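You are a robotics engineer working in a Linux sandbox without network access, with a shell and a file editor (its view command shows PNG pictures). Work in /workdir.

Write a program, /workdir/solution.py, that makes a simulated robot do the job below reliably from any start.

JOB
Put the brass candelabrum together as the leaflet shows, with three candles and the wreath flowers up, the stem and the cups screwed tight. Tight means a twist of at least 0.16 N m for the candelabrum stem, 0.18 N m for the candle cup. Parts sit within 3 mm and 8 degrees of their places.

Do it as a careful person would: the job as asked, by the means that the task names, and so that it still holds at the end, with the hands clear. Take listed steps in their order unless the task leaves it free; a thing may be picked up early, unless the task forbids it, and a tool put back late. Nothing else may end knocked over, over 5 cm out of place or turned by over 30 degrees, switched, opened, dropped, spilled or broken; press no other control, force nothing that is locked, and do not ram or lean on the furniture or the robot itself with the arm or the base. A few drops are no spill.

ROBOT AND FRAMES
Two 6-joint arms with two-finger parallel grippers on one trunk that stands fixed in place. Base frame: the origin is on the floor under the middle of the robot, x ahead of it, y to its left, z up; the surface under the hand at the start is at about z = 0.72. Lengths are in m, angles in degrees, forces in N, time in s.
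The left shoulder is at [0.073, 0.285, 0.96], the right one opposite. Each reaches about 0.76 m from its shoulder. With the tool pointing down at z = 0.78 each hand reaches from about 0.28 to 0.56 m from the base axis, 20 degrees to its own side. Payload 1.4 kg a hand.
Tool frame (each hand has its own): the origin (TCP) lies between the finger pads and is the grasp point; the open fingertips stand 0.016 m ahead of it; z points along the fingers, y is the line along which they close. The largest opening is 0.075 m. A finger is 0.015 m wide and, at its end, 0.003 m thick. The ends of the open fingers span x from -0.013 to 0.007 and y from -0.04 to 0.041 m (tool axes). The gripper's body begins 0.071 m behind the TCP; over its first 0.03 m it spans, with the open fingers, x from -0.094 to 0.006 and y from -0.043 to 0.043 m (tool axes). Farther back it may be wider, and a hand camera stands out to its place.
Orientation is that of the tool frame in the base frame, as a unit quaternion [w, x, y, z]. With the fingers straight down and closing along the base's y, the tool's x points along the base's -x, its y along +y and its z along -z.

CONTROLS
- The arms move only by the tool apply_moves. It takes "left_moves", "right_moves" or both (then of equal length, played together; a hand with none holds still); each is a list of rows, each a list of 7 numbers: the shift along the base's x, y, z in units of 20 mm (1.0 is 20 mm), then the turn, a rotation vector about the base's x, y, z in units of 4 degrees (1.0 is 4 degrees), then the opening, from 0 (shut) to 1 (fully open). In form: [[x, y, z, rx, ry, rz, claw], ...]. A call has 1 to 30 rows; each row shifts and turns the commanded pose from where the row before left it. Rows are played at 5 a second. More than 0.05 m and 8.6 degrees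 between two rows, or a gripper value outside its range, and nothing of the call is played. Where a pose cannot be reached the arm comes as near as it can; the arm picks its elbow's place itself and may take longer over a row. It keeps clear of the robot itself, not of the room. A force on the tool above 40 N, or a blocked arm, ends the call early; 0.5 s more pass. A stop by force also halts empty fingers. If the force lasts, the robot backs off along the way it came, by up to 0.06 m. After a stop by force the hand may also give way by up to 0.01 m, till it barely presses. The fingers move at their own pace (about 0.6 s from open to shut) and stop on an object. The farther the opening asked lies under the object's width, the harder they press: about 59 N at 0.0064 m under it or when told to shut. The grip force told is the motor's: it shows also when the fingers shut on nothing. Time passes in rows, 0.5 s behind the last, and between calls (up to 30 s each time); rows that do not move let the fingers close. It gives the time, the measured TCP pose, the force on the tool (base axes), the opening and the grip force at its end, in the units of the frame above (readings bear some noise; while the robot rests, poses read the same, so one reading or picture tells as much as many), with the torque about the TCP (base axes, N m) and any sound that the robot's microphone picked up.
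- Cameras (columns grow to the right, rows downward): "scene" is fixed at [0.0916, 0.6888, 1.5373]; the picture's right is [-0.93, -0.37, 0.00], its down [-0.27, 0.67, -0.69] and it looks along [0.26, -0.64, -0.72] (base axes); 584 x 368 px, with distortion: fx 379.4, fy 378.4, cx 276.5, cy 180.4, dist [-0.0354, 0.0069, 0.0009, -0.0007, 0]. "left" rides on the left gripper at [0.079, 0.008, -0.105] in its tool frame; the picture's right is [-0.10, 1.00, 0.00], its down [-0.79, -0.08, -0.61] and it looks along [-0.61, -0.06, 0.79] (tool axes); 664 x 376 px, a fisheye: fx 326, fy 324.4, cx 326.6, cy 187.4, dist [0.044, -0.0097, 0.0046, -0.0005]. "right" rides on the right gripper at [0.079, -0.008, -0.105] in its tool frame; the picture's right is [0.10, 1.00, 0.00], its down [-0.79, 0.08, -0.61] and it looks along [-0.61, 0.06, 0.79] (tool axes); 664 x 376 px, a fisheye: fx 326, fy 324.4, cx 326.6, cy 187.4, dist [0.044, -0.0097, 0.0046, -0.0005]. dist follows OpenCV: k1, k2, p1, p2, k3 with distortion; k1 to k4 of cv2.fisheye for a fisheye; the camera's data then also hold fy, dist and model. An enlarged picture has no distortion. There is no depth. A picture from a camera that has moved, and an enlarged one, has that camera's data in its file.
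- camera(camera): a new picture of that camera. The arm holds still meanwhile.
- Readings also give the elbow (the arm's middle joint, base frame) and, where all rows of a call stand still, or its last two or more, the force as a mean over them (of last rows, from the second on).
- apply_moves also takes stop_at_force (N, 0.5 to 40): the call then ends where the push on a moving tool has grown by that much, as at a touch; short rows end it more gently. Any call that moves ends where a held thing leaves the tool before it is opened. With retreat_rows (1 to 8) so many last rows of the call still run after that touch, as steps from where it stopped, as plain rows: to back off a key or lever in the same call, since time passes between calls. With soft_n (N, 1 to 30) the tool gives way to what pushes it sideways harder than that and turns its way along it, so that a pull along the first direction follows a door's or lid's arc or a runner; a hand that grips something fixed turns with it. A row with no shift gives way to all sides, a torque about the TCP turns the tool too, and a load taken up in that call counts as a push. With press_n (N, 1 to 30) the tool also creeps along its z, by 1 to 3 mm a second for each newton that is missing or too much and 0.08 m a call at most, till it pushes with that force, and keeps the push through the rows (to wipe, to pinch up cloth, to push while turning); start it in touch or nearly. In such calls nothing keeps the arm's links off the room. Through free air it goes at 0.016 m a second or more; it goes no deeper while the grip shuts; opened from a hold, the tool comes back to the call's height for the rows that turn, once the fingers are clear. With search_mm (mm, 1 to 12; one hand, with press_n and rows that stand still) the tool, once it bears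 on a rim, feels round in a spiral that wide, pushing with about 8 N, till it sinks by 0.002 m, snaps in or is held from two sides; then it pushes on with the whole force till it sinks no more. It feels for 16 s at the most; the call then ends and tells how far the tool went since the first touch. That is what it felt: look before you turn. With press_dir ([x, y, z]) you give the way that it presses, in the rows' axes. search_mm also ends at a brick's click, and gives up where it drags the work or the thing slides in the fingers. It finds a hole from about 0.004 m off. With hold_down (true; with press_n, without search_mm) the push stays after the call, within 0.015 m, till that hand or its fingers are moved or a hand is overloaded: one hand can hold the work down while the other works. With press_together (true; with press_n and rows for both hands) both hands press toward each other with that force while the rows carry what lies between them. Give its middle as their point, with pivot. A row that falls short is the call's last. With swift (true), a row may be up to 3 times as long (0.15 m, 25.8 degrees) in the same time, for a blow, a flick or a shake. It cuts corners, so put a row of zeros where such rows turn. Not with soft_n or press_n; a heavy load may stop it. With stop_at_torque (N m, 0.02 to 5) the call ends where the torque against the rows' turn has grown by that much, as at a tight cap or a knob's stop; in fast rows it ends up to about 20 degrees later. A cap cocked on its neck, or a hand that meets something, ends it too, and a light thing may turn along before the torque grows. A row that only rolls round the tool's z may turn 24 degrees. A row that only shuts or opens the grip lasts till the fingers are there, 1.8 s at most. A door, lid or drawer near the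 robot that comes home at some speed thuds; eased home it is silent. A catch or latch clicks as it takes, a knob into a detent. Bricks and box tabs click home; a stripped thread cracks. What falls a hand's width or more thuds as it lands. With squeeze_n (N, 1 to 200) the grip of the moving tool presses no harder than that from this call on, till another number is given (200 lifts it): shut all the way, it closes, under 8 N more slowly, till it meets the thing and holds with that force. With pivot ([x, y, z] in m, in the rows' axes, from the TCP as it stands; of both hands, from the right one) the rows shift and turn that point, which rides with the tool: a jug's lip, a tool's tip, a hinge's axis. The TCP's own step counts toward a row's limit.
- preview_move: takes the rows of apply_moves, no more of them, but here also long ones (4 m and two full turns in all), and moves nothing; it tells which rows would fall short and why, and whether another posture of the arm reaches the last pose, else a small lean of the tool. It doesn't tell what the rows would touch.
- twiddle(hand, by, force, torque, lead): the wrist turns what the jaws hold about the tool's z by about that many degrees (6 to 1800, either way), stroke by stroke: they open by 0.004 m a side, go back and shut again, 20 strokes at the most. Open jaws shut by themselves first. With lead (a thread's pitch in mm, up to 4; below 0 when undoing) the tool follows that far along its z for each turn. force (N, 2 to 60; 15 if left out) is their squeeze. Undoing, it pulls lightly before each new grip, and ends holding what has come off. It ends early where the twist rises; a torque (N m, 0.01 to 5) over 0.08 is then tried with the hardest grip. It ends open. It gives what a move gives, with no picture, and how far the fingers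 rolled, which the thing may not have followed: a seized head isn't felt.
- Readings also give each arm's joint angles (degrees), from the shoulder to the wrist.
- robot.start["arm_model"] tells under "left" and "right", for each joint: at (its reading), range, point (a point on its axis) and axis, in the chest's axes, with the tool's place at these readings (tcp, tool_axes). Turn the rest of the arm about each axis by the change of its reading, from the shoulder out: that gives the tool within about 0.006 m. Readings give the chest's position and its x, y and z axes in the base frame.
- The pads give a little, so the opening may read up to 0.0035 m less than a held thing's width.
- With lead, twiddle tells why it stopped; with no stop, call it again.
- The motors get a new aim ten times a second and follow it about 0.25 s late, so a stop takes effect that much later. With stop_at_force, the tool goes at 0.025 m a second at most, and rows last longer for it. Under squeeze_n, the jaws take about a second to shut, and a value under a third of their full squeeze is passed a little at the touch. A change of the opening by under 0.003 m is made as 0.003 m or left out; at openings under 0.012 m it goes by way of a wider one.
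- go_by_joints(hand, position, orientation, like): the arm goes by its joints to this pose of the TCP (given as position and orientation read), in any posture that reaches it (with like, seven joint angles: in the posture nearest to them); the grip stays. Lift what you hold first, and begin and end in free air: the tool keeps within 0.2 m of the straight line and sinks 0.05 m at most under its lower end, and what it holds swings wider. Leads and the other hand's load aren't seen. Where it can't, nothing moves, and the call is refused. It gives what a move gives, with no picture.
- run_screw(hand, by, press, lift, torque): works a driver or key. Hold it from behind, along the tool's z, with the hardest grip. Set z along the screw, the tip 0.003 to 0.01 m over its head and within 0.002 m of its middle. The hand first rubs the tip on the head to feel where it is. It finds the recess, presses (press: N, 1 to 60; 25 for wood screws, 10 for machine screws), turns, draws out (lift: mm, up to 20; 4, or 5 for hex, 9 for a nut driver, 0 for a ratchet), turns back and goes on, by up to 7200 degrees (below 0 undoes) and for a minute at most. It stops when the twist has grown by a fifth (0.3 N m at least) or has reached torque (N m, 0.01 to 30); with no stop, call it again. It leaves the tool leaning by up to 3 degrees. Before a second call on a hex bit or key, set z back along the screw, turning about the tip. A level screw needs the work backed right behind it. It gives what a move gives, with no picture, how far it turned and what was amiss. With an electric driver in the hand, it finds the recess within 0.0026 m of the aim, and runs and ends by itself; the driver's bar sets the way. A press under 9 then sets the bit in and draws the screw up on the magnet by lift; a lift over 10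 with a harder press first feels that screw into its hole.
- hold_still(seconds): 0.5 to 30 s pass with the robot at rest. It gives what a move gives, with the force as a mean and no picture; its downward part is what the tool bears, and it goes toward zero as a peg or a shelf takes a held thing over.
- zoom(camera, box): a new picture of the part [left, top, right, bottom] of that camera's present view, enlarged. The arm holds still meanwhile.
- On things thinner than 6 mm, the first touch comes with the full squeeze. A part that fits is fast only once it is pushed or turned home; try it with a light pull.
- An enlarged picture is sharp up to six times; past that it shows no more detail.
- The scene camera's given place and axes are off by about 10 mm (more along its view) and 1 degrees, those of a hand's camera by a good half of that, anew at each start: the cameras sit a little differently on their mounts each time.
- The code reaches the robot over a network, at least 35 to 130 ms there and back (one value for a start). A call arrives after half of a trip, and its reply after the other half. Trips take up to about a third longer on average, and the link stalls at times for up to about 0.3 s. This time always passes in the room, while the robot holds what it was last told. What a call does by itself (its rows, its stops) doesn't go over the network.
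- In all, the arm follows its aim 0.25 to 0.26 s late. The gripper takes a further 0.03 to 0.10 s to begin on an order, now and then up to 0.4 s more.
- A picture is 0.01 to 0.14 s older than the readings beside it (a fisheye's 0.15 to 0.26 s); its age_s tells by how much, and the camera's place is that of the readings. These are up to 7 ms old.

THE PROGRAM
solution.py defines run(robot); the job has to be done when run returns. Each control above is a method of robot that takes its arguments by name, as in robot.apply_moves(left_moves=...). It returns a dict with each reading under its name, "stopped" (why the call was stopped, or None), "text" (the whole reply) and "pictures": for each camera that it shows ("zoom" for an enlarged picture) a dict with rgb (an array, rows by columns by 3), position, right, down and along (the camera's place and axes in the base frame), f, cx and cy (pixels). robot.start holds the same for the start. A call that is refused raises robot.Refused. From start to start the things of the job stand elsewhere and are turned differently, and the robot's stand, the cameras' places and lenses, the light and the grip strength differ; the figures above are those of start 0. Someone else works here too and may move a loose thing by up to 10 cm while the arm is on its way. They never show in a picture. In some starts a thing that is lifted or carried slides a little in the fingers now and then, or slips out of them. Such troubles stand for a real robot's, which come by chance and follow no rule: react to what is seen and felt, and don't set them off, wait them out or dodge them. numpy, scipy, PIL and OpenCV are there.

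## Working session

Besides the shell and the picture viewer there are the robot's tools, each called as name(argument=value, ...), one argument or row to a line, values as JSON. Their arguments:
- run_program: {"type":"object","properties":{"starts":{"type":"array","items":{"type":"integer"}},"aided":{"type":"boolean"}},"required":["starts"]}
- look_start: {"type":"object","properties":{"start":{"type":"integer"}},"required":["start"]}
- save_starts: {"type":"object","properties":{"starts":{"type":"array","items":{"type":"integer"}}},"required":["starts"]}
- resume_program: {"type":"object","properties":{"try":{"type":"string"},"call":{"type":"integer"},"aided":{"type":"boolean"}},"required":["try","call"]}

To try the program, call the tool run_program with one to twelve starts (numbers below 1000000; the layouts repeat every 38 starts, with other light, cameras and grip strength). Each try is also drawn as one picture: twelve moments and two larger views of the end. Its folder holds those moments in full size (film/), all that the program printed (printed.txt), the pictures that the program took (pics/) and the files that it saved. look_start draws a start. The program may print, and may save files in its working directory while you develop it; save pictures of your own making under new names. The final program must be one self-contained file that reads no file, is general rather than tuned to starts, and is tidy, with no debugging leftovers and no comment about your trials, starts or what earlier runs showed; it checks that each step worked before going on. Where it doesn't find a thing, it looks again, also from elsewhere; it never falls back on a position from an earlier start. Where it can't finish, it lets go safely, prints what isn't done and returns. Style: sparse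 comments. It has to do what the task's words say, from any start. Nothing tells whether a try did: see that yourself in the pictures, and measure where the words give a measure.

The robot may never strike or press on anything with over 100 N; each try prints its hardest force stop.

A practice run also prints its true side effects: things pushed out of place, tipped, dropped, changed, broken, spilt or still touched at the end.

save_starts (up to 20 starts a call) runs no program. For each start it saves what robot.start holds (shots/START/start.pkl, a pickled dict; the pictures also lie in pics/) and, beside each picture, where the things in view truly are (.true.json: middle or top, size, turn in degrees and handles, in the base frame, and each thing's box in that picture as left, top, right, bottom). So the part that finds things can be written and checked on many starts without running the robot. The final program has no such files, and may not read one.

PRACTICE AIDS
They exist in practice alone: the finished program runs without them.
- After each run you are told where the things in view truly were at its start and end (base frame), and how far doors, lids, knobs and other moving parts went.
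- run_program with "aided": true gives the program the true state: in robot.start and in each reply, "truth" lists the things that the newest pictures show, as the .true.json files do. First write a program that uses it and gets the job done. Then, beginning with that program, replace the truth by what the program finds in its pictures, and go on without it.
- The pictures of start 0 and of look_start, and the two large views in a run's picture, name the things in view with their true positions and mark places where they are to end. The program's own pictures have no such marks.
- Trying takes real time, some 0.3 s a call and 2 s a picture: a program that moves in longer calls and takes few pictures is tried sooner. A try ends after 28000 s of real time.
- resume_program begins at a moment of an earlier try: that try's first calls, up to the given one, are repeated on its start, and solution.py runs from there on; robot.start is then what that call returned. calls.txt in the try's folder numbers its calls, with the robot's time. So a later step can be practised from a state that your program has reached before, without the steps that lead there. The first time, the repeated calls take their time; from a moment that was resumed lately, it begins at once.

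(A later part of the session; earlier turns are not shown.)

```bash
cd /workdir && cat src/b_view.py src/c_parts.py
```

```text
# ---------------------------------------------------------------- cameras

class View:
    """A picture from a hand camera, placed by the calibrated arm."""

    def __init__(self, picture, arm):
        self.rgb = np.asarray(picture["rgb"])[..., :3]
        self.size = np.array(self.rgb.shape[1::-1])
        self.f = np.array([picture["f"], picture.get("fy", picture["f"])], float)
        self.centre = np.array([picture["cx"], picture["cy"]], float) - 0.5
        self.k = np.array(picture["dist"], float) if picture.get("model") == "fisheye" else None
        self.hand, self.bent, self.gap = arm.hand, arm.motor + arm.slack, arm.gap
        self.place(arm)

    def place(self, arm):
        self.tcp, self.tool = arm.chain.pose(self.bent + arm.zero)
        self.p, self.rot = self.tcp + self.tool @ arm.eye, self.tool @ arm.eye_rot
        hands = hand_pieces(self.tcp, self.tool, self.gap, own=True) + hand_pieces(*arm.other.pose, arm.other.gap)
        self.hands = [ConvexHull(piece).equations for piece in hands]

    def warp(self, t):
        k, t2 = self.k, t * t
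        return 1 + t2 * (k[0] + t2 * (k[1] + t2 * (k[2] + t2 * k[3])))

    def project(self, points):
        c = (points - self.p) @ self.rot
        if self.k is None:
            scale = 1 / np.maximum(c[..., 2], 1e-3)
        else:
            r = np.hypot(c[..., 0], c[..., 1]) + 1e-9
            t = np.minimum(np.arctan2(r, c[..., 2]), 1.6)
            scale = t * self.warp(t) / r
        return c[..., :2] * scale[..., None] * self.f + self.centre

    def own_rays(self, pixels):
        xy = (pixels - self.centre) / self.f
        r = norm(xy)[..., None] + 1e-9
        if self.k is None:
            return unit(np.concatenate([xy, np.ones_like(r)], -1))
        t = r
        for _ in range(6):
            t = r / self.warp(t)
        return np.concatenate([xy / r * np.sin(t), np.cos(t)], -1)

    def rays(self, pixels):
        return self.own_rays(np.asarray(pixels, float)) @ self.rot.T

    def inside(self, pixels, margin=0):
        return ((pixels >= margin) & (pixels <= self.size - 1 - margin)).all(-1)


def sample(image, pixels):
    flat = np.asarray(pixels, np.float32).reshape(-1, 2)
    grid = np.pad(flat, ((0, -len(flat) % 1024), (0, 0))).reshape(-1, 1024, 2)
    out = cv2.remap(image, grid, None, cv2.INTER_LINEAR, borderMode=cv2.BORDER_REPLICATE)
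    return out.reshape((-1,) + image.shape[2:])[:len(flat)].reshape(np.shape(pixels)[:-1] + image.shape[2:])


def own_fingers(views):
    """The pixels that stay dark in all of a hand's pictures."""
    bright = np.sort([cv2.GaussianBlur(v.rgb.max(-1), (0, 0), 1) for v in views], axis=0)[-2]
    labels, _ = ndimage.label(bright < 0.42 * np.percentile(bright, 75))
    return np.isin(labels, np.setdiff1d(labels[-1], [0]))


def feature_tracks(views, hidden):
    """Points of the room seen in several views: per sighting its view, track and ray."""
    sift = cv2.SIFT_create(1200, contrastThreshold=0.02)
    found = []
    for v in views:
        mask = 255 - 255 * cv2.dilate(hidden[v.hand].astype(np.uint8), np.ones((13, 13), np.uint8))
        points, marks = sift.detectAndCompute(cv2.cvtColor(v.rgb, cv2.COLOR_RGB2GRAY), mask)
        rays = v.own_rays(np.array([k.pt for k in points]) - 0.25)
        found.append((rays, np.sqrt(marks / marks.sum(1, keepdims=True))))
    first = np.r_[0, np.cumsum([len(rays) for rays, _ in found])]
    links = []
    for i, j in itertools.combinations(range(len(views)), 2):
        like = found[i][1] @ found[j][1].T
        a, b = np.arange(len(like)), like.argmax(1)
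        best, mutual = like[a, b], like.argmax(0)[b] == a
        like[a, b] = 0
        ra, rb = found[i][0], found[j][0][b]
        plane = unit(np.cross(ra @ views[i].rot.T, views[j].p - views[i].p))
        ok = mutual & (1 - best < 0.62 * (1 - like.max(1))) & (np.abs((plane * (rb @ views[j].rot.T)).sum(1)) < 0.2)
        if ok.sum() < 14:
            continue
        _, fits = cv2.findEssentialMat(ra[ok, :2] / ra[ok, 2:], rb[ok, :2] / rb[ok, 2:], np.eye(3), cv2.RANSAC, 0.99, 0.003)
        if fits is not None and fits.sum() >= 12:
            links.append(np.c_[first[i] + a[ok], first[j] + b[ok]][fits.ravel() > 0])
    if len(links) < len(views):
        raise Trouble("the pictures have too little in common to calibrate the arms")
    links = np.vstack(links)
    graph = sparse.coo_matrix((np.ones(len(links)), links.T), shape=(first[-1],) * 2)
    track = sparse.csgraph.connected_components(graph, directed=False)[1]
    view = np.repeat(np.arange(len(views)), np.diff(first))
    count = np.bincount(track)
    distinct = np.bincount(np.unique(np.c_[track, view], axis=0)[:, 0])
    keep = ((count >= 2) & (count == distinct))[track]
    return view[keep], np.unique(track[keep], return_inverse=True)[1], np.vstack([rays for rays, _ in found])[keep]


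def calibrate(arms, views, hidden):
    """Bundle adjustment of the joints' zeros and the cameras' mounts.

    Returns the points of the room, and how the corrections move the views with their covariance.
    """
    view, track, seen = feature_tracks(views, hidden)
    n, names = len(views), list(arms)
    across = unit(np.cross(seen, Y))
    across = np.stack([across, np.cross(seen, across)], 1)
    x = np.zeros(24 + 6 * n)
    spread = np.r_[np.tile([0.025] * 6 + [0.005] * 3 + [0.008] * 3, 2), np.tile([3e-4] * 3 + [1e-3] * 3, n)]

    def cameras():
        places, rots, effect = [], [], np.zeros((n, 6, len(x)))
        for i, v in enumerate(views):
            arm, o, own = arms[v.hand], 12 * names.index(v.hand), 24 + 6 * i
            q = v.bent + arm.zero + x[o:o + 6]
            p, rot = arm.chain.pose(q)
            eye = p + rot @ (arm.eye + x[o + 6:o + 9])
            places.append(eye + x[own:own + 3])
            rots.append(turn(x[own + 3:own + 6]) @ rot @ turn(x[o + 9:o + 12]) @ arm.eye_rot)
            effect[i, :, o:o + 6] = arm.chain.jacobian(q, eye)
            effect[i, :3, o + 6:o + 9] = effect[i, 3:, o + 9:o + 12] = rot
            effect[i, :, own:own + 6] = np.eye(6)
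        return np.array(places)[view], np.array(rots)[view], effect.reshape(6 * n, -1)

    rows = np.arange(2 * len(view)).repeat(9)
    cols = np.c_[6 * view[:, None] + np.arange(6), 6 * n + 3 * track[:, None] + np.arange(3)].repeat(2, 0).ravel()
    for it in range(20):
        p, rot, effect = cameras()
        ray = np.einsum("nij,nj->ni", rot, seen)
        if it in (0, 4, 8):
            off = np.eye(3) - ray[:, :, None] * ray[:, None, :]
            lhs, rhs = np.zeros((track.max() + 1, 3, 3)), np.zeros((track.max() + 1, 3, 1))
            np.add.at(lhs, track, off + 1e-6 * np.eye(3))
            np.add.at(rhs, track, off @ p[..., None] + 1e-6 * (p + ray)[..., None])
            points = np.linalg.solve(lhs, rhs)[..., 0]
        far = norm(points[track] - p)
        toward = unit(points[track] - p)
        sides = np.einsum("nkj,nij->nki", across, rot)
        miss = np.einsum("nki,ni->nk", sides, toward)
        usable = ((toward * ray).sum(1) > 0.9) & (far > 0.1)
        weight = usable / np.sqrt(1 + (norm(miss) / max(0.0015, 0.06 * 0.68 ** it)) ** 2) / 0.0011
        by_point = (sides - miss[:, :, None] * toward[:, None, :]) / np.maximum(far, 0.1)[:, None, None]
        blocks = np.concatenate([-by_point, sides @ skew(toward), by_point], 2) * weight[:, None, None]
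        jac = sparse.csr_matrix((blocks.ravel(), (rows, cols)))
        cam, pts, res = jac[:, :6 * n], jac[:, 6 * n:], (miss * weight[:, None]).ravel()
        own = (pts.T @ pts + 30 * sparse.identity(pts.shape[1])).tobsr((3, 3))
        own = sparse.bsr_matrix((np.linalg.inv(own.data), own.indices, own.indptr))
        mixed = cam.T @ pts
        lhs = effect.T @ (cam.T @ cam - mixed @ own @ mixed.T).toarray() @ effect + np.diag(spread ** -2)
        step = -np.linalg.solve(lhs, effect.T @ (cam.T @ res - mixed @ (own @ (pts.T @ res))) + x / spread ** 2)
        points = points - (own @ (pts.T @ res + mixed.T @ (effect @ step))).reshape(-1, 3)
        x += step
    good = usable & (norm(miss) < 0.003)
    if good.mean() < 0.5:
        raise Trouble("the arms could not be calibrated")
    log("calibration", good.sum(), len(good), np.median(norm(miss)) * 326)
    correct(arms, views, x[:24])
    return points[np.bincount(track, good) >= 3], effect[:, :24], np.linalg.inv(lhs)[:24, :24]


def correct(arms, views, x):
    for arm, own in zip(arms.values(), x.reshape(2, 12)):
        arm.zero = arm.zero + own[:6]
        arm.eye, arm.eye_rot = arm.eye + own[6:9], turn(own[9:]) @ arm.eye_rot
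        log("  ", arm.hand, np.round(own[:6] / DEG, 2), np.round(own[6:9] / MM, 1), np.round(own[9:] / DEG, 2))
    for v in views:
        v.place(arms[v.hand])


SURVEY = np.array([
    [46, 4, 109, 66, 90, 46], [12, 21, 99, 38, 63, 96], [-41, 8, 119, 46, 60, 88], [-18, 38, 67, 85, 83, 34],
    [15, 35, 70, 75, 92, -18], [16, 32, 65, 82, 96, -70], [50, 22, 96, 33, 115, -95], [42, 32, 91, 42, 120, -95],
    [8, 11, 122, 33, 124, -94], [-6, 30, 94, 68, 125, -94], [-4, 29, 77, 70, 117, -94], [-19, 31, 72, 71, 104, -83],
    [-18, 23, 87, 51, 109, -92], [-8, -13, 129, 61, 104, -2]]) * DEG
PARK = np.array([-25, -15, 112, 70, 90, 0]) * DEG


def survey(arm):
    views = []
    for q in SURVEY:
        arm.follow(arm.sweep(q), rest=2)
        views.append(arm.look())
    arm.follow(arm.sweep(PARK))
    return views


# ---------------------------------------------------------------- shapes

def ring(centre, axis, radius, n):
    a = np.arange(n) * 2 * np.pi / n
    return np.asarray(centre, float) + radius * heading(a) @ swing(Z, axis).T


def lathe(profile, at=(0, 0, 0), n=48):
    """Convex pieces of a turned shape; the profile lists (radius, height) in mm."""
    rings = [ring(at + z * Z, Z, r, n) * MM for r, z in profile]
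    return [np.vstack(pair) for pair in zip(rings, rings[1:])]


def tube(path, radius):
    path = np.array(path, float)
    return [np.vstack([ring(end, b - a, radius, 16) for end in (a, b)]) * MM for a, b in zip(path, path[1:])]


def torus(radius, wide, high, n=20):
    section = heading(np.arange(12) * np.pi / 6) @ [wide * X, high * Z, Y] + [radius, 0, high]
    cuts = [section @ turn(Z * k * 2 * np.pi / n).T * MM for k in range(n + 1)]
    return [np.vstack(pair) for pair in zip(cuts, cuts[1:])]


def block(*spans):
    return np.array(list(itertools.product(*spans)), float) * MM


SPAN = 88 * MM
BRANCH = [(12, 11), (23, 11), (28.5, 8.8), (32, 3), (39, -26), (43, -32.5), (51, -35.6), (79, -37.5), (85.5, -35), (88, -28), (88, -19)]
SHAPES = {
    "foot": lathe([(61.5, 0), (62, 1), (62, 3), (59, 4.5), (34, 7), (32, 11), (18, 17.5), (12, 22), (13, 24)], n=96)
    + lathe([(3.8, 24), (3.8, 34.5), (3.1, 36)]),
    "stem": lathe([(13, 0), (13, 5), (8, 12), (9, 19), (14.5, 28), (14.5, 43.5), (7.5, 60), (7.5, 65), (13, 69.5), (13, 73)])
    + lathe([(3.7, 73), (3.7, 102.5), (3.1, 104.5)]),
    "cup": lathe([(10, 0), (10, 8), (13.5, 13), (13.5, 33), (14.8, 36)]),
    "pan": lathe([(12, 0), (22, 2), (25, 5), (26.7, 11)]),
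    "candle": lathe([(11, 0), (11, 100), (9.6, 108), (2, 115)]),
    "wreath": torus(47, 12, 10.5),
    "cross": lathe([(11, 0), (13, 3), (13, 17), (11, 20)]) + [
        piece for s in (1, -1) for piece in tube([(s * x, 0, z) for x, z in BRANCH], 4.5)
        + lathe([(5, -19), (11.7, -9.5), (11.7, -4)], s * SPAN / MM * X)
        + lathe([(3.8, -4), (3.8, 6), (3.1, 8)], s * SPAN / MM * X)],
}


class Part:
    """A part; p is the middle of its underside and the third column of rot its axis."""

    def __init__(self, kind, p, rot=np.eye(3), shape=None):
        self.kind, self.p, self.rot, self.shape = kind, np.array(p, float), rot, shape or SHAPES[kind]

    @property
    def axis(self):
        return self.rot[:, 2]

    @property
    def height(self):
        return self.shape[-1][:, 2].max() if self.kind != "cross" else 0.02

    def at(self, height):
        return self.p + self.axis * height

    def pieces(self):
        return [self.p + piece @ self.rot.T for piece in self.shape]

    @property
    def middle(self):
        return self.at(self.height / 2)

    def copy(self):
        return Part(self.kind, self.p, self.rot, self.shape)

    def within(self, p, rot):
        """The part as seen from a frame."""
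        return Part(self.kind, (self.p - p) @ rot, rot.T @ self.rot)

    def place(self, local, p, rot):
        self.p, self.rot = p + rot @ local.p, rot @ local.rot


def finger_pieces(gap):
    """Convex pieces of both fingers in the tool's frame."""
    levels = [(14, -4, 3), (-15, -25, 7), (-38, -47, 16), (-52, -95, 22), (-70, -95, 26)]
    rims = [block((back, 8.5), (0, thick), (z,)) for z, back, thick in levels]
    return [(np.vstack(pair) + Y * gap / 2) * [1, s, 1] for s in (1, -1) for pair in zip(rims, rims[1:])]


PALM = [block((-97, 8.5), (-46, 46), (-102, -70)), block((-100, -12), (-32, 32), (-200, -102)),
        block((-12, 80), (-16, 16), (-136, -121))]
CAMERA_BODY = np.array([[x, y, z] for x, z in [(69, -122), (89, -100), (123, -130), (101, -150)] for y in (-24, 24)]) * MM


def hand_pieces(p, rot, gap, own=False):
    return [p + piece @ rot.T for piece in finger_pieces(gap) + (PALM[:1] if own else PALM + [CAMERA_BODY])]


def blocked(eye, points, hulls, margin):
    """Which points are hidden from the eye behind convex hulls grown by the margin."""
    out = np.zeros(len(points), bool)
    for planes in hulls:
        here = planes[:, :3] @ eye + planes[:, 3] - margin
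        slope = (points - eye) @ planes[:, :3].T
        t = -here / np.where(np.abs(slope) < 1e-12, 1e-12, slope)
        out |= np.maximum(np.where(slope < 0, t, 0).max(1), 0) < np.minimum(np.where(slope >= 0, t, 1).min(1), 1)
    return out


# ---------------------------------------------------------------- fitting outlines

def balanced(view):
    """The picture with the tablecloth's colour cast taken out."""
    if not hasattr(view, "_balanced"):
        image = cv2.GaussianBlur(view.rgb.astype(np.float32), (0, 0), 0.7)
        small = image[::4, ::4].reshape(-1, 3)
        pale = small[(small[:, 2] > 0.62 * small[:, 0]) & (small[:, 2] > 0.5 * np.percentile(small[:, 2], 97))]
        white = np.median(pale / (pale[:, 1:2] + 1), axis=0) if len(pale) > 300 else np.array([1.06, 1, 0.92])
        view._balanced = image / (white / white[1]).astype(np.float32)
    return view._balanced


def yellowness(colour):
    return (colour[..., 1] - colour[..., 2]) / (colour[..., 1] + 25)


def leafy(colour):
    return (colour[..., 1] > 1.1 * colour[..., 0]) & (yellowness(colour) > 0.15)


def paint(mask, pixels, value=1):
    hull = cv2.convexHull(np.clip(pixels, -9000, 9000).astype(np.float32))
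    cv2.fillConvexPoly(mask, np.round(hull * 16).astype(np.int32), value, cv2.LINE_8, 4)


def outline(view, pieces, others=(), pitch=4.0):
    """Points on the outline of convex pieces: their places, pixels and outward normals."""
    mask = np.zeros(view.size[::-1], np.uint8)
    points, normals = [np.zeros((0, 3))], [np.zeros((0, 2))]
    for piece in others:
        if ((piece - view.p) @ view.rot[:, 2]).min() > 0.03:
            paint(mask, view.project(piece))
    for piece in pieces:
        if ((piece - view.p) @ view.rot[:, 2]).min() < 0.03:
            continue
        pixels = view.project(piece)
        paint(mask, pixels)
        order = cv2.convexHull(pixels.astype(np.float32), returnPoints=False).ravel()
        order = np.r_[order, order[0]]
        edges = np.diff(pixels[order], axis=0)
        run = np.r_[0, np.cumsum(norm(edges))]
        at = np.arange(pitch / 2, run[-1], pitch)
        k = np.searchsorted(run, at, "right") - 1
        points.append(piece[order[k]] + ((at - run[k]) / norm(edges[k]))[:, None] * (piece[order[k + 1]] - piece[order[k]]))
        normals.append(unit(edges[k, ::-1] * [1, -1]))
    points, normals = np.vstack(points), np.vstack(normals)
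    pixels = view.project(points)
    keep = view.inside(pixels, 5)
    for out in (1.2, 2.5, 4):
        u = np.clip(np.round(pixels + out * normals).astype(int), 0, view.size - 1)
        keep &= mask[u[:, 1], u[:, 0]] == 0
    return points[keep], pixels[keep], normals[keep]


def find_edges(view, pixels, normals, reach):
    """How far along each normal the part's edge lies, and how clear it is."""
    steps = np.arange(-reach - 4, reach + 5)
    colour = sample(balanced(view), pixels[:, None] + steps[:, None] * normals[:, None])
    own = np.clip((yellowness(colour) - 0.04) / 0.4, 0, 1)
    w = 3 if view.k is None else 2
    box = ndimage.uniform_filter1d(own, 3, axis=1)
    inner, outer = np.roll(box, w, 1), np.roll(box, -w, 1)
    slope = norm(np.gradient(colour, axis=1)) / (colour.max(-1) + 60)
    score = (inner - outer + np.minimum(slope * 2.5, 0.6) * (1 - outer))[:, 4:-4]
    rows = np.arange(len(pixels))
    k = (score * (1 - 0.4 * (steps[4:-4] / reach) ** 2)).argmax(1)
    near = k[:, None] + 4 + np.arange(-2, 3)
    peak = norm(np.gradient(colour, axis=1))[rows[:, None], near] ** 3 + 1e-6
    return (steps[near] * peak).sum(1) / peak.sum(1), np.clip((score[rows, k] - 0.15) / 0.45, 0, 1)


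def spread_of(shift, rise, lean, spin):
    return np.diag(np.square([shift, shift, rise, lean, lean, spin]))


def leeway(shifts):
    """The covariance of the poses of views that may each be off by some distance."""
    return np.diag(np.outer(shifts, [1, 1, 1, 3, 3, 3]).ravel() ** 2)


def fit(parts, views, spreads, others=(), search=0.006, rounds=9, loose=None):
    """Moves the parts until their outlines match the views.

    A spread is the covariance of a part's shifts and turns along the base's axes, loose that of all the views;
    the pose that suits a view best is left in its "fitted". Returns the share of each outline that matched.
    """
    n, m = len(parts), len(views)
    loose = leeway([5e-4] * m) if loose is None else loose
    prior = np.linalg.inv(linalg.block_diag(*spreads, loose))
    x = np.zeros(6 * (n + m))
    homes = [(k.p, k.rot) for k in (*parts, *views)]
    pivots = [part.middle for part in parts] + [v.p for v in views]
    fixed = [piece for other in others for piece in other.pieces()]
    for it in range(rounds):
        rows, matched, total = [], np.zeros(n), np.zeros(n)
        pieces = [part.pieces() for part in parts]
        for (i, part), (j, v) in itertools.product(enumerate(parts), enumerate(views)):
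            if not v.inside(v.project(part.middle), -150) or norm(part.middle - v.p) > 0.6:
                continue
            rest = fixed + [piece for k in range(n) if k != i and norm(parts[k].p - part.p) < 0.2 for piece in pieces[k]]
            points, pixels, normals = outline(v, pieces[i], rest, 4.0 if v.k is None else 2.5)
            seen = ~blocked(v.p, points, v.hands, 0.0012)
            points, pixels, normals = points[seen], pixels[seen], normals[seen]
            if len(points) < 6:
                continue
            per_metre = v.f[0] / norm(points.mean(0) - v.p)
            reach = int(np.clip(search * 0.62 ** it * per_metre, 3, 60))
            shift, clear = find_edges(v, pixels, normals, reach)
            pull = np.stack([((v.project(points + 1e-4 * e) - pixels) * normals).sum(1) / 1e-4 for e in np.eye(3)], 1)
            jac = np.zeros((len(points), len(x)))
            for k, sign in ((i, 1), (n + j, -1)):
                jac[:, 6 * k:6 * k + 6] = sign * np.c_[pull, np.cross(points - pivots[k] - x[6 * k:6 * k + 3], pull)]
            noise = 0.5 + per_metre * 1e-4
            rows.append(np.c_[jac, shift, clear, np.full((len(points), 2), [noise, reach])])
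            matched[i] += ((np.abs(shift) < 1.6 * noise) & (clear > 0.15)).sum()
            total[i] += len(points)
        if not rows:
            break
        rows = np.vstack(rows)
        jac, (shift, clear, noise, reach) = rows[:, :-4], rows[:, -4:].T
        step = np.zeros(len(x))
        for scale in (0.6, 0.3, 0.15):
            weight = clear / (1 + ((shift - jac @ step) / np.maximum(noise, scale * reach)) ** 2) / (noise * 2.5) ** 2
            step = np.linalg.solve(jac.T * weight @ jac + prior, jac.T @ (weight * shift) - prior @ x)
        x += step
        for k, thing in enumerate((*parts, *views)):
            spin = turn(x[6 * k + 3:6 * k + 6])
            thing.p, thing.rot = pivots[k] + x[6 * k:6 * k + 3] + spin @ (homes[k][0] - pivots[k]), spin @ homes[k][1]
    for v, (p, rot) in zip(views, homes[n:]):
        v.fitted, v.p, v.rot = (v.p, v.rot), p, rot
    return matched / np.maximum(total, 25)


def seek(parts, views, spreads, others=(), loose=None):
    """Like fit, but starts anew from farther off while the match is poor."""
    rng = np.random.default_rng(0)
    best = [part.copy() for part in parts]
    scores = fit(best, views, spreads, others, loose=loose)
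    for _ in range(10):
        if scores.min() > 0.52:
            break
        trials = [part.copy() for part in best]
        k = scores.argmin()
        x = 2.5 * rng.multivariate_normal(np.zeros(6), spreads[k])
        trials[k].rot = turn(x[3:]) @ parts[k].rot
        trials[k].p = parts[k].middle + x[:3] - trials[k].axis * trials[k].height / 2
        again = fit(trials, views, [6 * s for s in spreads], others, 0.009, loose=loose)
        if again.sum() > scores.sum() + 0.08:
            best, scores = trials, again
    for part, found in zip(parts, best):
        part.p, part.rot = found.p, found.rot
    return scores


FLOWERS = ring(Z * 0.0205, Z, 0.0515, 10)


def flowers_in(view, wreath):
    """The bright patches that stand alone on the wreath, as points at the flowers' height."""
    steps = np.arange(-0.072, 0.072, 0.0005)
    plane = wreath.at(FLOWERS[0, 2]) + np.stack(np.meshgrid(steps, steps), -1) @ wreath.rot[:, :2].T
    pixels = view.project(plane)
    red, green, _ = np.moveaxis(sample(balanced(view), pixels), -1, 0)
    bright = (red > 0.97 * green) & (green > 0.38 * np.percentile(balanced(view)[::8, ::8, 1], 80)) | ~view.inside(pixels, 2)
    labels, count = ndimage.label(ndimage.binary_opening(ndimage.binary_closing(bright, iterations=2, border_value=1), iterations=2))
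    patches = [plane[labels == k] for k in range(1, count + 1)]
    found = np.reshape([p.mean(0) for p in patches if 160 < len(p) < 700 and norm(p - p.mean(0)).max() < 0.01], (-1, 3))
    return found[np.abs(norm(found - wreath.at(FLOWERS[0, 2])) - 0.0515) < 0.011]


def fit_flowers(wreath, views, spread):
    """Moves the wreath until its flowers match the views; returns how many did."""
    found = [flowers_in(v, wreath) for v in views]
    eyes, found = np.repeat([v.p for v in views], [len(f) for f in found], 0), np.vstack(found)
    if len(found) < 3:
        return 0
    local = (found - wreath.p) @ wreath.rot
    rot = wreath.rot @ turn(Z * np.angle(np.exp(10j * np.arctan2(local[:, 1], local[:, 0])).sum()) / 10)
    flowers = FLOWERS[norm(wreath.p + FLOWERS @ rot.T - found[:, None]).argmin(1)] @ rot.T

    def misses(x):
        return np.cross(wreath.p + x[:3] + flowers @ turn(x[3:]).T - eyes, unit(found - eyes)) / 0.0008

    x = optimize.least_squares(lambda x: np.r_[misses(x).ravel(), x / np.r_[np.sqrt(np.diag(spread)[:5]), 1]], np.zeros(6), loss="soft_l1", x_scale=1e-3).x
    matched = (norm(misses(x)) < 3).sum()
    if matched >= 3:
        wreath.p, wreath.rot = wreath.p + x[:3], turn(x[3:]) @ rot
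    return matched
```

```bash
cd /workdir && cat src/d_plan.py src/f_hands.py
```

```text
# ---------------------------------------------------------------- keeping clear

Solid = collections.namedtuple("Solid", "centre rot half round")


def box(centre, half, rot=np.eye(3)):
    return Solid(np.array(centre, float), rot, np.array(half, float), False)


def drum(a, b, radius):
    return Solid((a + b) / 2, swing(Z, (b - a) * np.sign((b - a)[2] + 1e-9)), np.array([radius, radius, norm(b - a) / 2]), True)


BULK = {
    "foot": [(62, 0, 6), (34, 6, 12), (28, 12, 15), (22, 15, 18), (16, 18, 24), (4, 24, 36)],
    "stem": [(14.5, 0, 50), (13, 50, 75), (4, 75, 104)],
    "cup": [(11, 0, 9), (14.8, 9, 36)],
    "pan": [(26.7, 0, 11)],
    "candle": [(11, 0, 113), (2, 113, 123)],
    "wreath": [(60, 0, 21)],
    "cross": [(13, 0, 20)],
}
FRAME = [box((0, 0, 0.84), (0.165, 0.432, 0.055)), drum(np.array([-0.04, 0, 0.89]), np.array([-0.04, 0, 1.7]), 0.05)]


def solids_of(part):
    solids = [drum(part.at(a * MM), part.at(b * MM), r * MM) for r, a, b in BULK[part.kind]]
    if part.kind == "wreath":
        solids = [drum(p, p + 0.021 * part.axis, 0.016) for p in ring(part.p, part.axis, 0.046, 14)]
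    if part.kind == "cross":
        solids += [box(part.at(0.003), np.array([40, 7, 13]) * MM, part.rot), box(part.at(-0.026), np.array([93, 7, 16]) * MM, part.rot)]
        for end in (part.p + s * SPAN * part.rot[:, 0] for s in (1, -1)):
            solids += [drum(end + a * MM * part.axis, end + b * MM * part.axis, r * MM) for r, a, b in [(12, -19, -4), (4, -4, 8)]]
    return solids


def distance(points, solids, cap=0.03):
    """From each point to the nearest solid, up to the cap."""
    flat = points.reshape(-1, 3)
    out = np.full(len(flat), cap)
    columns = np.ascontiguousarray(flat.T, np.float32)
    low, high = columns.min(1), columns.max(1)
    for s in solids:
        reach = np.abs(s.rot) @ s.half + cap
        if (s.centre - reach > high).any() or (s.centre + reach < low).any():
            continue
        near = np.flatnonzero(np.abs(columns[1] - np.float32(s.centre[1])) < reach[1])
        for k in (0, 2):
            near = near[np.abs(columns[k, near] - s.centre[k]) < reach[k]]
        d = np.abs((flat[near] - s.centre) @ s.rot)
        d = np.c_[np.hypot(d[:, 0], d[:, 1]), d[:, 2]] - s.half[1:] if s.round else d - s.half
        out[near] = np.minimum(out[near], norm(np.maximum(d, 0)) + np.minimum(d.max(1), 0))
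    return out.reshape(points.shape[:-1])


def finger_skin():
    depth, back, thick = np.array([(-70, -95, 26), (-52, -95, 22), (-47, -66, 19), (-38, -47, 16), (-15, -25, 7), (0, -14, 5), (15, -4, 3)]).T
    points = []
    for z in (15, 7, -1, -10, -20, -30, -39, -47, -52, -68):
        x0 = np.interp(z, depth, back)
        xs = np.linspace(x0, 8, int((8 - x0) / (8 - z / 6)) + 2)
        points += [(x, y, z, 1 + (15 - z) / 20) for x in xs for y in (0, np.interp(z, depth, thick))]
    return np.array(points) * MM


def palm_skin():
    points = [*CAMERA_BODY, *CAMERA_BODY[::2] * [1, 0, 1]]
    for piece in PALM:
        low, high = piece.min(0), piece.max(0)
        grid = np.array(list(itertools.product(*[np.linspace(a, b, int((b - a) / 0.03) + 2) for a, b in zip(low, high)])))
        points += list(grid[(np.isclose(grid, low) | np.isclose(grid, high)).any(1)])
    return np.c_[points, np.full(len(points), 0.006)]


FINGER_SKIN, PALM_SKIN = finger_skin(), palm_skin()


def hand_skin(gap, held=None):
    """Points on the hand, and on a part given in the tool's frame, each with the room it needs."""
    finger = FINGER_SKIN + [0, gap / 2, 0, 0]
    skin = [finger, finger * [1, -1, 1, 1], PALM_SKIN]
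    if held is not None:
        points = np.vstack([np.linspace(*np.split(piece, 2), 9).reshape(-1, 3) for piece in held.pieces()])
        points = points[np.unique(np.round(points / 0.012), axis=0, return_index=True)[1]]
        skin.append(np.c_[points, np.zeros(len(points))])
    return np.vstack(skin)


def links(arm, q):
    """Middle points along the arm's links, and their radii."""
    p, rot, points, axes = arm.chain.frames(q)
    wrist = p - rot @ [0.044, 0, 0.1663]
    fore = points[..., 3, :] - points[..., 2, :]
    knee = points[..., 2, :] + 0.2 * fore + 0.05 * unit(np.cross(fore, axes[..., 2, :]))
    return np.stack([points[..., 1, :], points[..., 2, :], knee, points[..., 3, :], wrist], -2), [0.05, 0.05, 0.046, 0.044]


def arm_solids(arm, q=None, grown=0.008):
    q = arm.q if q is None else q
    p, rot = arm.chain.pose(q)
    joints, radii = links(arm, q)
    solids = [drum(a - r * 0.7 * unit(b - a), b + r * 0.7 * unit(b - a), r + grown) for a, b, r in zip(joints, joints[1:], radii)]
    for piece in finger_pieces(arm.gap) + PALM + [CAMERA_BODY]:
        solids.append(box(p + rot @ (piece.min(0) + piece.max(0)) / 2, np.ptp(piece, axis=0) / 2 + grown, rot))
    return solids


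def clearance(arm, q, solids, skin, table=True):
    """How much room each posture leaves between the arm and the solids; the fingertips may ignore the table."""
    q = np.asarray(q)

    def spread(posture):
        p, rot = arm.chain.pose(posture)
        return p[..., None, :] + skin[:, :3] @ np.swapaxes(rot, -1, -2)

    points = spread(q)
    room = np.minimum(distance(points, solids), points[..., 2] - TABLE + (0 if table else skin[:, 3] < 0.0025))
    if points[..., 0].min() < 0.22:
        room = np.minimum(room, distance(spread(q - arm.zero), FRAME))
    joints, _ = links(arm, q)
    beads = np.concatenate([np.linspace(joints[..., k, :], joints[..., k + 1, :], n, axis=-2) for k, n in [(1, 2), (2, 7), (3, 3)]], -2)
    return np.minimum((room - skin[:, 3]).min(-1), np.minimum(distance(beads, [*solids, *FRAME], 0.08), beads[..., 2] - TABLE).min(-1) - 0.05)


def strain(q, room):
    """How awkward postures are."""
    return 0.3 * norm((q - EASY) * [0.5, 0.5, 0.7, 0.5, 0.9, 0.6]) + np.clip(1 - room / (14 * DEG), 0, 2) ** 2


EASY = np.array([15, 25, 95, 55, 90, 0]) * DEG


def route(arm, goal, solids, skin, room=0.018):
    """Waypoints to a posture that keep clear of the solids, or None."""
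    rng = np.random.default_rng(0)
    ends = np.array([arm.q, goal])
    least = np.minimum(clearance(arm, ends, solids, skin) - 0.002, room)
    p, rot = arm.chain.pose(ends)
    shifts = np.r_[[Z * h for h in (0.04, 0.09, 0.16, 0.24)], rng.normal([-0.04, 0, 0.1], 0.06, (16, 3))]
    lifted, reach = arm.solve(p[:, None] + shifts, np.broadcast_to(rot[:, None], (2, len(shifts), 3, 3)))
    between = ends[0] + rng.random((40, 1)) * (ends[1] - ends[0]) + rng.normal([0, -0.35, -0.1, 0, 0, 0], 0.3, (40, 6))
    spare = np.vstack([lifted[reach > 2 * DEG], np.clip(between, LOW + 5 * DEG, HIGH - 5 * DEG), PARK])
    nodes = np.vstack([ends, spare[clearance(arm, spare, solids, skin) > room]])
    at = arm.chain.pose(nodes)[0]
    cost = norm(at[:, None] - at) + 0.1 * norm(nodes[:, None] - nodes) + 0.05
    checked = set()
    for _ in range(150):
        length, before = sparse.csgraph.dijkstra(np.where(np.isinf(cost), 0, cost), indices=0, return_predecessors=True)
        if np.isinf(length[1]):
            break
        chain = [1]
        while chain[-1]:
            chain.append(before[chain[-1]])
        for i, j in set(zip(chain, chain[1:])) - checked:
            path = np.linspace(nodes[i], nodes[j], int(cost[i, j] / 0.018) + 2)
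            away = norm(arm.chain.pose(path)[0][:, None] - p)
            if (clearance(arm, path, solids, skin) < np.minimum((least + 0.25 * away).min(1), room)).any():
                cost[i, j] = cost[j, i] = np.inf
                break
            checked.add((i, j))
        else:
            return nodes[chain[-2::-1]]
    return route(arm, goal, solids, skin, room / 2) if room > 0.006 else None


def viewpoints(arm, target, solids, skin, elevations, rng, n=6000):
    """Postures from which the hand's camera sees the target, with the directions it looks in."""
    bearing, elevation, away = rng.uniform(-np.pi, np.pi, n), rng.uniform(*elevations, n) * DEG, rng.uniform(0.17, 0.38, n)
    along = heading(bearing) * np.cos(elevation)[:, None] - Z * np.sin(elevation)[:, None]
    own = unit(np.c_[rng.uniform(-0.3, 0.3, n), rng.uniform(-0.38, -0.24, n), np.ones(n)])
    rot = turn(along * rng.uniform(-np.pi, np.pi, (n, 1))) @ swing(own, along) @ arm.eye_rot.T
    q, room = arm.solve(target - along * away[:, None] - rot @ arm.eye, rot)
    cost = strain(q, room) + 4 * away
    k = np.flatnonzero(room > 3 * DEG)
    if len(k):
        k = k[clearance(arm, q[k], solids, skin) > 0.016]
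    return q[k], along[k], cost[k]


def in_sight(eyes, points, solids):
    """The share of the points that each eye sees past the solids."""
    toward = eyes[:, None] - points
    beads = points[:, None] + toward[:, :, None] * np.linspace(0.05, 0.9, 24)[:, None] ** 1.3
    return (distance(beads, solids, 0.004).min(-1) > 0.001).mean(1)


def rate(arm, p, rot, solids, skin, extra=0.0, rise=0.04, most=240):
    """The cost of each tool pose that is to be reached from above: infinite where it can't be."""
    q, room = arm.solve(p + np.linspace(0, rise, int(rise / 0.045) + 2)[:, None, None] * Z, rot)
    room = room.min(0)
    first = np.where(room > 2 * DEG, strain(q[0], room) + extra, np.inf)
    order = np.argsort(first)[:np.isfinite(first).sum()]
    cost = np.full(len(p), np.inf)
    for start in range(0, len(order), most):
        k = order[start:start + most]
        k = k[clearance(arm, q[0, k], solids, skin) > -0.0045]
        if len(k):
            free = np.minimum(clearance(arm, q[0, k], solids, skin, table=False), clearance(arm, q[1:, k], solids, skin).min(0))
            cost[k] = np.where(free > -0.0045, first[k] + 0.7 * np.maximum(1 - free / 0.007, 0) ** 2 - 700 * np.minimum(free, 0), np.inf)
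        if (cost < first[order[start]] + 1).sum() > most / 12:
            break
    return cost


# ---------------------------------------------------------------- handling

Grip = collections.namedtuple("Grip", "height width force opening release")
GRIPS = {
    "foot": Grip(0.0395, 0.008, 60, 0.028, 0.02), "stem": Grip(0.036, 0.029, 60, 0.044, 0.041),
    "wreath": Grip(0.01, 0.02, 8, 0.04, 0.028), "cross": Grip(0.013, 0.026, 60, 0.046, 0.038),
    "pan": Grip(0.012, 0.053, 20, 0.068, 0.065), "cup": Grip(0.021, 0.027, 40, 0.043, 0.039),
    "candle": Grip(0.08, 0.022, 18, 0.04, 0.034),
}
WREATH_WALL = 0.046
YAWS = np.arange(-180, 180, 10) * DEG
Plan = collections.namedtuple("Plan", "cost arm hold goal")


class Lost(Trouble):
    """A part is not where it was thought to be."""


def grasps(part):
    """Tool poses that grip a part across its axis, and what speaks against each."""
    frame = part.rot
    if part.kind != "cross" and part.axis[2] < 0.98:
        frame = np.c_[unit(Z - part.axis * part.axis[2]), unit(np.cross(part.axis, Z)), part.axis]
    spins = np.array([0, np.pi]) if part.kind == "cross" else YAWS
    tilts = np.arange(-150, 151, 5 if lies(part) or part.kind == "cross" else 10) * DEG
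    spin, tilt = (a.ravel() for a in np.meshgrid(spins, tilts))
    rot = frame @ downward(spin, tilt)
    keep = (rot[:, 2, 2] < -np.cos(61 * DEG)) & (np.abs(rot[:, 2, 1]) < np.sin(36 * DEG))
    rot, tilt = rot[keep], tilt[keep]
    p = np.tile(part.at(GRIPS[part.kind].height), (len(rot), 1))
    if part.kind == "wreath":
        p = np.vstack([p + s * WREATH_WALL * rot[:, :, 1] for s in (1, -1)])
        rot, tilt = np.vstack([rot @ turn(X * s * 14 * DEG) for s in (1, -1)]), np.r_[tilt, tilt]
        p = p - 0.007 * rot[:, :, 2]
    tips = hand_skin(GRIPS[part.kind].width + 0.006)
    floor = max(TABLE, part.p[2] - 0.001) if part.kind == "pan" else TABLE
    lift = np.maximum(floor + 0.0005 - p[:, 2] - (rot[:, 2] @ tips[tips[:, 2] > 0, :3].T).min(1), 0)
    roll = np.abs(rot[:, 2, 1])
    against = 2 * roll + 4 * roll ** 2 + 30 * lift + (0 if lies(part) else 0.3 * np.abs(tilt))
    return p - rot[:, :, 2] * (lift / -rot[:, 2, 2])[:, None], rot, np.where(lift < 0.009, against, np.inf)


def tool_for(hold, p, rot):
    """The tool poses that bring a held part to the given poses."""
    tool = rot @ hold.rot.T
    return p - tool @ hold.p, tool


class Hands:
    """Both arms, with what is known of the things around them."""

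    def __init__(self, robot):
        self.arms = left, right = Arm(robot, "left"), Arm(robot, "right")
        left.other, right.other = right, left
        self.parts, self.fixtures, self.clutter = [], [], []
        self.rng = np.random.default_rng(0)
        self.setbacks = 0

    def solids(self, arm, skip=(), other=None):
        parts = [solid for part in self.parts if part not in (*skip, arm.part) for solid in solids_of(part)]
        return self.fixtures + self.clutter + parts + arm_solids(arm.other, other)

    def travel(self, arm, goal, rest=1):
        if np.abs(goal - arm.q).max() < 2 * DEG:
            return
        stops = route(arm, goal, self.solids(arm), hand_skin(arm.gap, arm.hold))
        if stops is None:
            raise Trouble(f"the {arm.hand} arm finds no clear way")
        pace = 0.6 if arm.part and arm.part.kind == "foot" else 1.0
        path = np.vstack([arm.sweep(b, a, pace) for a, b in zip([arm.q, *stops], stops)])
        stopped = arm.follow(path, rest=rest)
        if stopped:
            raise Trouble(f"the {arm.hand} arm was {stopped}")

    def park(self, arm):
        self.travel(arm, PARK, rest=0)

    def watch(self, arm, points, elevations, skip=(), prefer=None):
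        """Brings a hand's camera to where it sees the points, if it can."""
        solids, skin = self.solids(arm), hand_skin(arm.gap, arm.hold)
        q, along, cost = viewpoints(arm, points.mean(0), solids, skin, elevations, self.rng)
        if not len(q):
            return
        p, rot = arm.chain.pose(q)
        cost = cost + 3 * (1 - in_sight(p + rot @ arm.eye, points, self.solids(arm, skip))) + 0.05 * norm(q - arm.q)
        for k in np.argsort(cost + (prefer(along) if prefer else 0))[:3]:
            if route(arm, q[k], solids, skin) is not None:
                log("  watch", arm.hand, np.round(along[k], 2), round(cost[k], 2))
                return self.travel(arm, q[k], rest=2)

    def plan(self, part, p, rot, extra=0.0, rise=0.04):
        """The cheapest way to grip a part and bring it to one of the given poses, or None."""
        plans = []
        tool_p, tool_rot, against = grasps(part)
        against = against + 0.4 * self.setbacks * self.rng.random(len(against))
        for arm in self.arms:
            cost = rate(arm, tool_p, tool_rot, self.solids(arm, other=PARK), hand_skin(GRIPS[part.kind].opening), against, most=1000)
            holds = {}
            for k in np.argsort(cost)[:np.isfinite(cost).sum()]:
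                hold = part.within(tool_p[k], tool_rot[k])
                holds.setdefault((*np.round(hold.axis * 30), round(hold.p[1] / 0.04)), (cost[k], hold))
            if not holds:
                continue
            holds = list(holds.values())
            tools = (np.concatenate(a) for a in zip(*[tool_for(hold, p, rot) for _, hold in holds]))
            before = np.concatenate([np.broadcast_to(c + extra, len(p)) for c, _ in holds])
            cost = rate(arm, *tools, self.solids(arm, [part], PARK), hand_skin(GRIPS[part.kind].release), before, rise)
            k, j = divmod(cost.argmin(), len(p))
            if np.isfinite(cost.min()):
                plans.append(Plan(cost.min(), arm, holds[k][1], Part(part.kind, p[j], rot[j])))
        return min(plans, key=lambda plan: plan.cost, default=None)

    def refine(self, part, view):
        """Corrects the pose of a part that is at rest."""
        trial = part.copy()
        if part.kind == "wreath":
            points = ring(part.at(0.014), part.axis, 0.044, 60)
            pixels = view.project(points)
            seen = view.inside(pixels) & ~blocked(view.p, points, view.hands, 0.003)
            score = (leafy(sample(balanced(view), pixels)) & seen).sum() / max(seen.sum(), 1) - 0.15
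            flowers = fit_flowers(trial, [view], at_rest(part))
            log("  flowers", flowers)
        else:
            near = [other for other in self.parts if other is not part and norm(other.p - part.p) < 0.2]
            score, = seek([trial], [view], [at_rest(part)], near)
        log("  refine", part.kind, round(score, 2), (trial.middle - part.middle) * 1e3)
        if score < 0.4:
            raise Lost(f"the {part.kind} is not where it was")
        part.p, part.rot = trial.p, trial.rot

    def pick(self, arm, part, hold):
        """Grips and lifts a part; returns False if it lies so differently that a new plan is needed."""
        grip = GRIPS[part.kind]
        self.park(arm.other)
        arm.grip(GRIPS[part.kind].opening)
        p, rot = tool_for(hold, part.p, part.rot)
        top = max(piece[:, 2].max() for piece in part.pieces())
        for rise in (np.clip(top + 0.026 - p[2], 0.04, 0.07), 0.04):
            q, room = arm.solve(p + Z * rise, rot)
            if room > DEG and clearance(arm, q, self.solids(arm), hand_skin(arm.gap)) > 0.002:
                break
        self.travel(arm, q, rest=2)
        before = part.copy()
        self.refine(part, arm.zoom(part.middle, SIZES[part.kind] + 0.015))
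        if norm(part.middle - before.middle) > 0.006 or angle(part.axis, before.axis) > 10 * DEG:
            return False
        p, rot = tool_for(hold, part.p, swing(before.axis, part.axis) @ before.rot if part.kind == "wreath" else part.rot)
        if arm.move(p, rot, step=0.012, rest=1, free=False):
            raise Lost(f"the hand met something on its way to the {part.kind}")
        if norm(arm.p - p) > 0.0025:
            arm.move(p, rot, rest=1, free=False)
        log("pick", part.kind, arm.hand, (arm.p - p) * 1e3, "tilt", np.round(angle(hold.axis, -Z) / DEG), hold.p)
        if norm(arm.p - p) < 0.006:
            arm.grip(0, grip.force)
            arm.wait(3)
        log("  gap", arm.gap, arm.grip_force)
        if not -0.004 < arm.gap - grip.width < (0.011 if part.kind == "wreath" else 0.004) or arm.opening:
            raise Lost(f"the fingers missed the {part.kind}")
        seen = part.within(*arm.pose)
        spin = swing(seen.axis, seen.axis * [1, part.kind == "wreath", 1])
        centre = seen.at(grip.height) * [1, 0, 1] + Y * hold.at(grip.height)[1]
        arm.part, arm.origin = part, part.copy()
        arm.hold = Part(part.kind, centre - spin @ seen.axis * grip.height, spin @ seen.rot)
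        arm.move(p + Z * 0.04, rot, step=0.01, rest=1)
        self.check_hold(arm)
        return True

    def check_hold(self, arm):
        part = arm.part
        if part and arm.gap < GRIPS[part.kind].width * 0.45:
            arm.part = arm.hold = None
            raise Lost(f"the {part.kind} slipped out")

    def bring(self, arm, goal, rise):
        """Carries the held part to above its goal."""
        q, room = arm.solve(*tool_for(arm.hold, goal.p + Z * rise, goal.rot))
        if room < -DEG:
            raise Trouble(f"the {arm.hand} arm can't bring the {goal.kind} to its place")
        self.travel(arm, q)
        self.check_hold(arm)

    def let_go(self, arm):
        part, arm.part, arm.hold = arm.part, None, None
        arm.follow(arm.q, free=False)
        arm.grip(max(GRIPS[part.kind].release, arm.gap + 0.008))
        self.withdraw(arm)

    def withdraw(self, arm):
        """Takes the hand up and away from what is near its fingers."""
        p, rot = arm.pose
        ways = []
        for way, far in itertools.product((Z, unit(Z - rot[:, 2]), -rot[:, 2]), (0.045, 0.025)):
            path = arm.line(p + way * far, rot, 0.012)
            if path is not None:
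                free = np.minimum(clearance(arm, path, self.solids(arm), hand_skin(arm.gap, arm.hold)), 0.012)
                ways.append((-free.mean() - 0.1 * far, len(ways), path))
        if ways:
            arm.follow(min(ways)[2], rest=1)

    def set_down(self, arm, goal):
        part = arm.part
        self.bring(arm, goal, 0.035)
        arm.move(*tool_for(arm.hold, goal.p + Z * 0.006, goal.rot), step=0.01)
        arm.move(*tool_for(arm.hold, goal.p - Z * 0.002, goal.rot), step=0.004, rest=1, free=False)
        self.check_hold(arm)
        rest = Part(part.kind, [*part.p[:2], goal.p[2]], swing(part.axis, goal.axis) @ part.rot)
        self.let_go(arm)
        part.p, part.rot = rest.p, rest.rot
```

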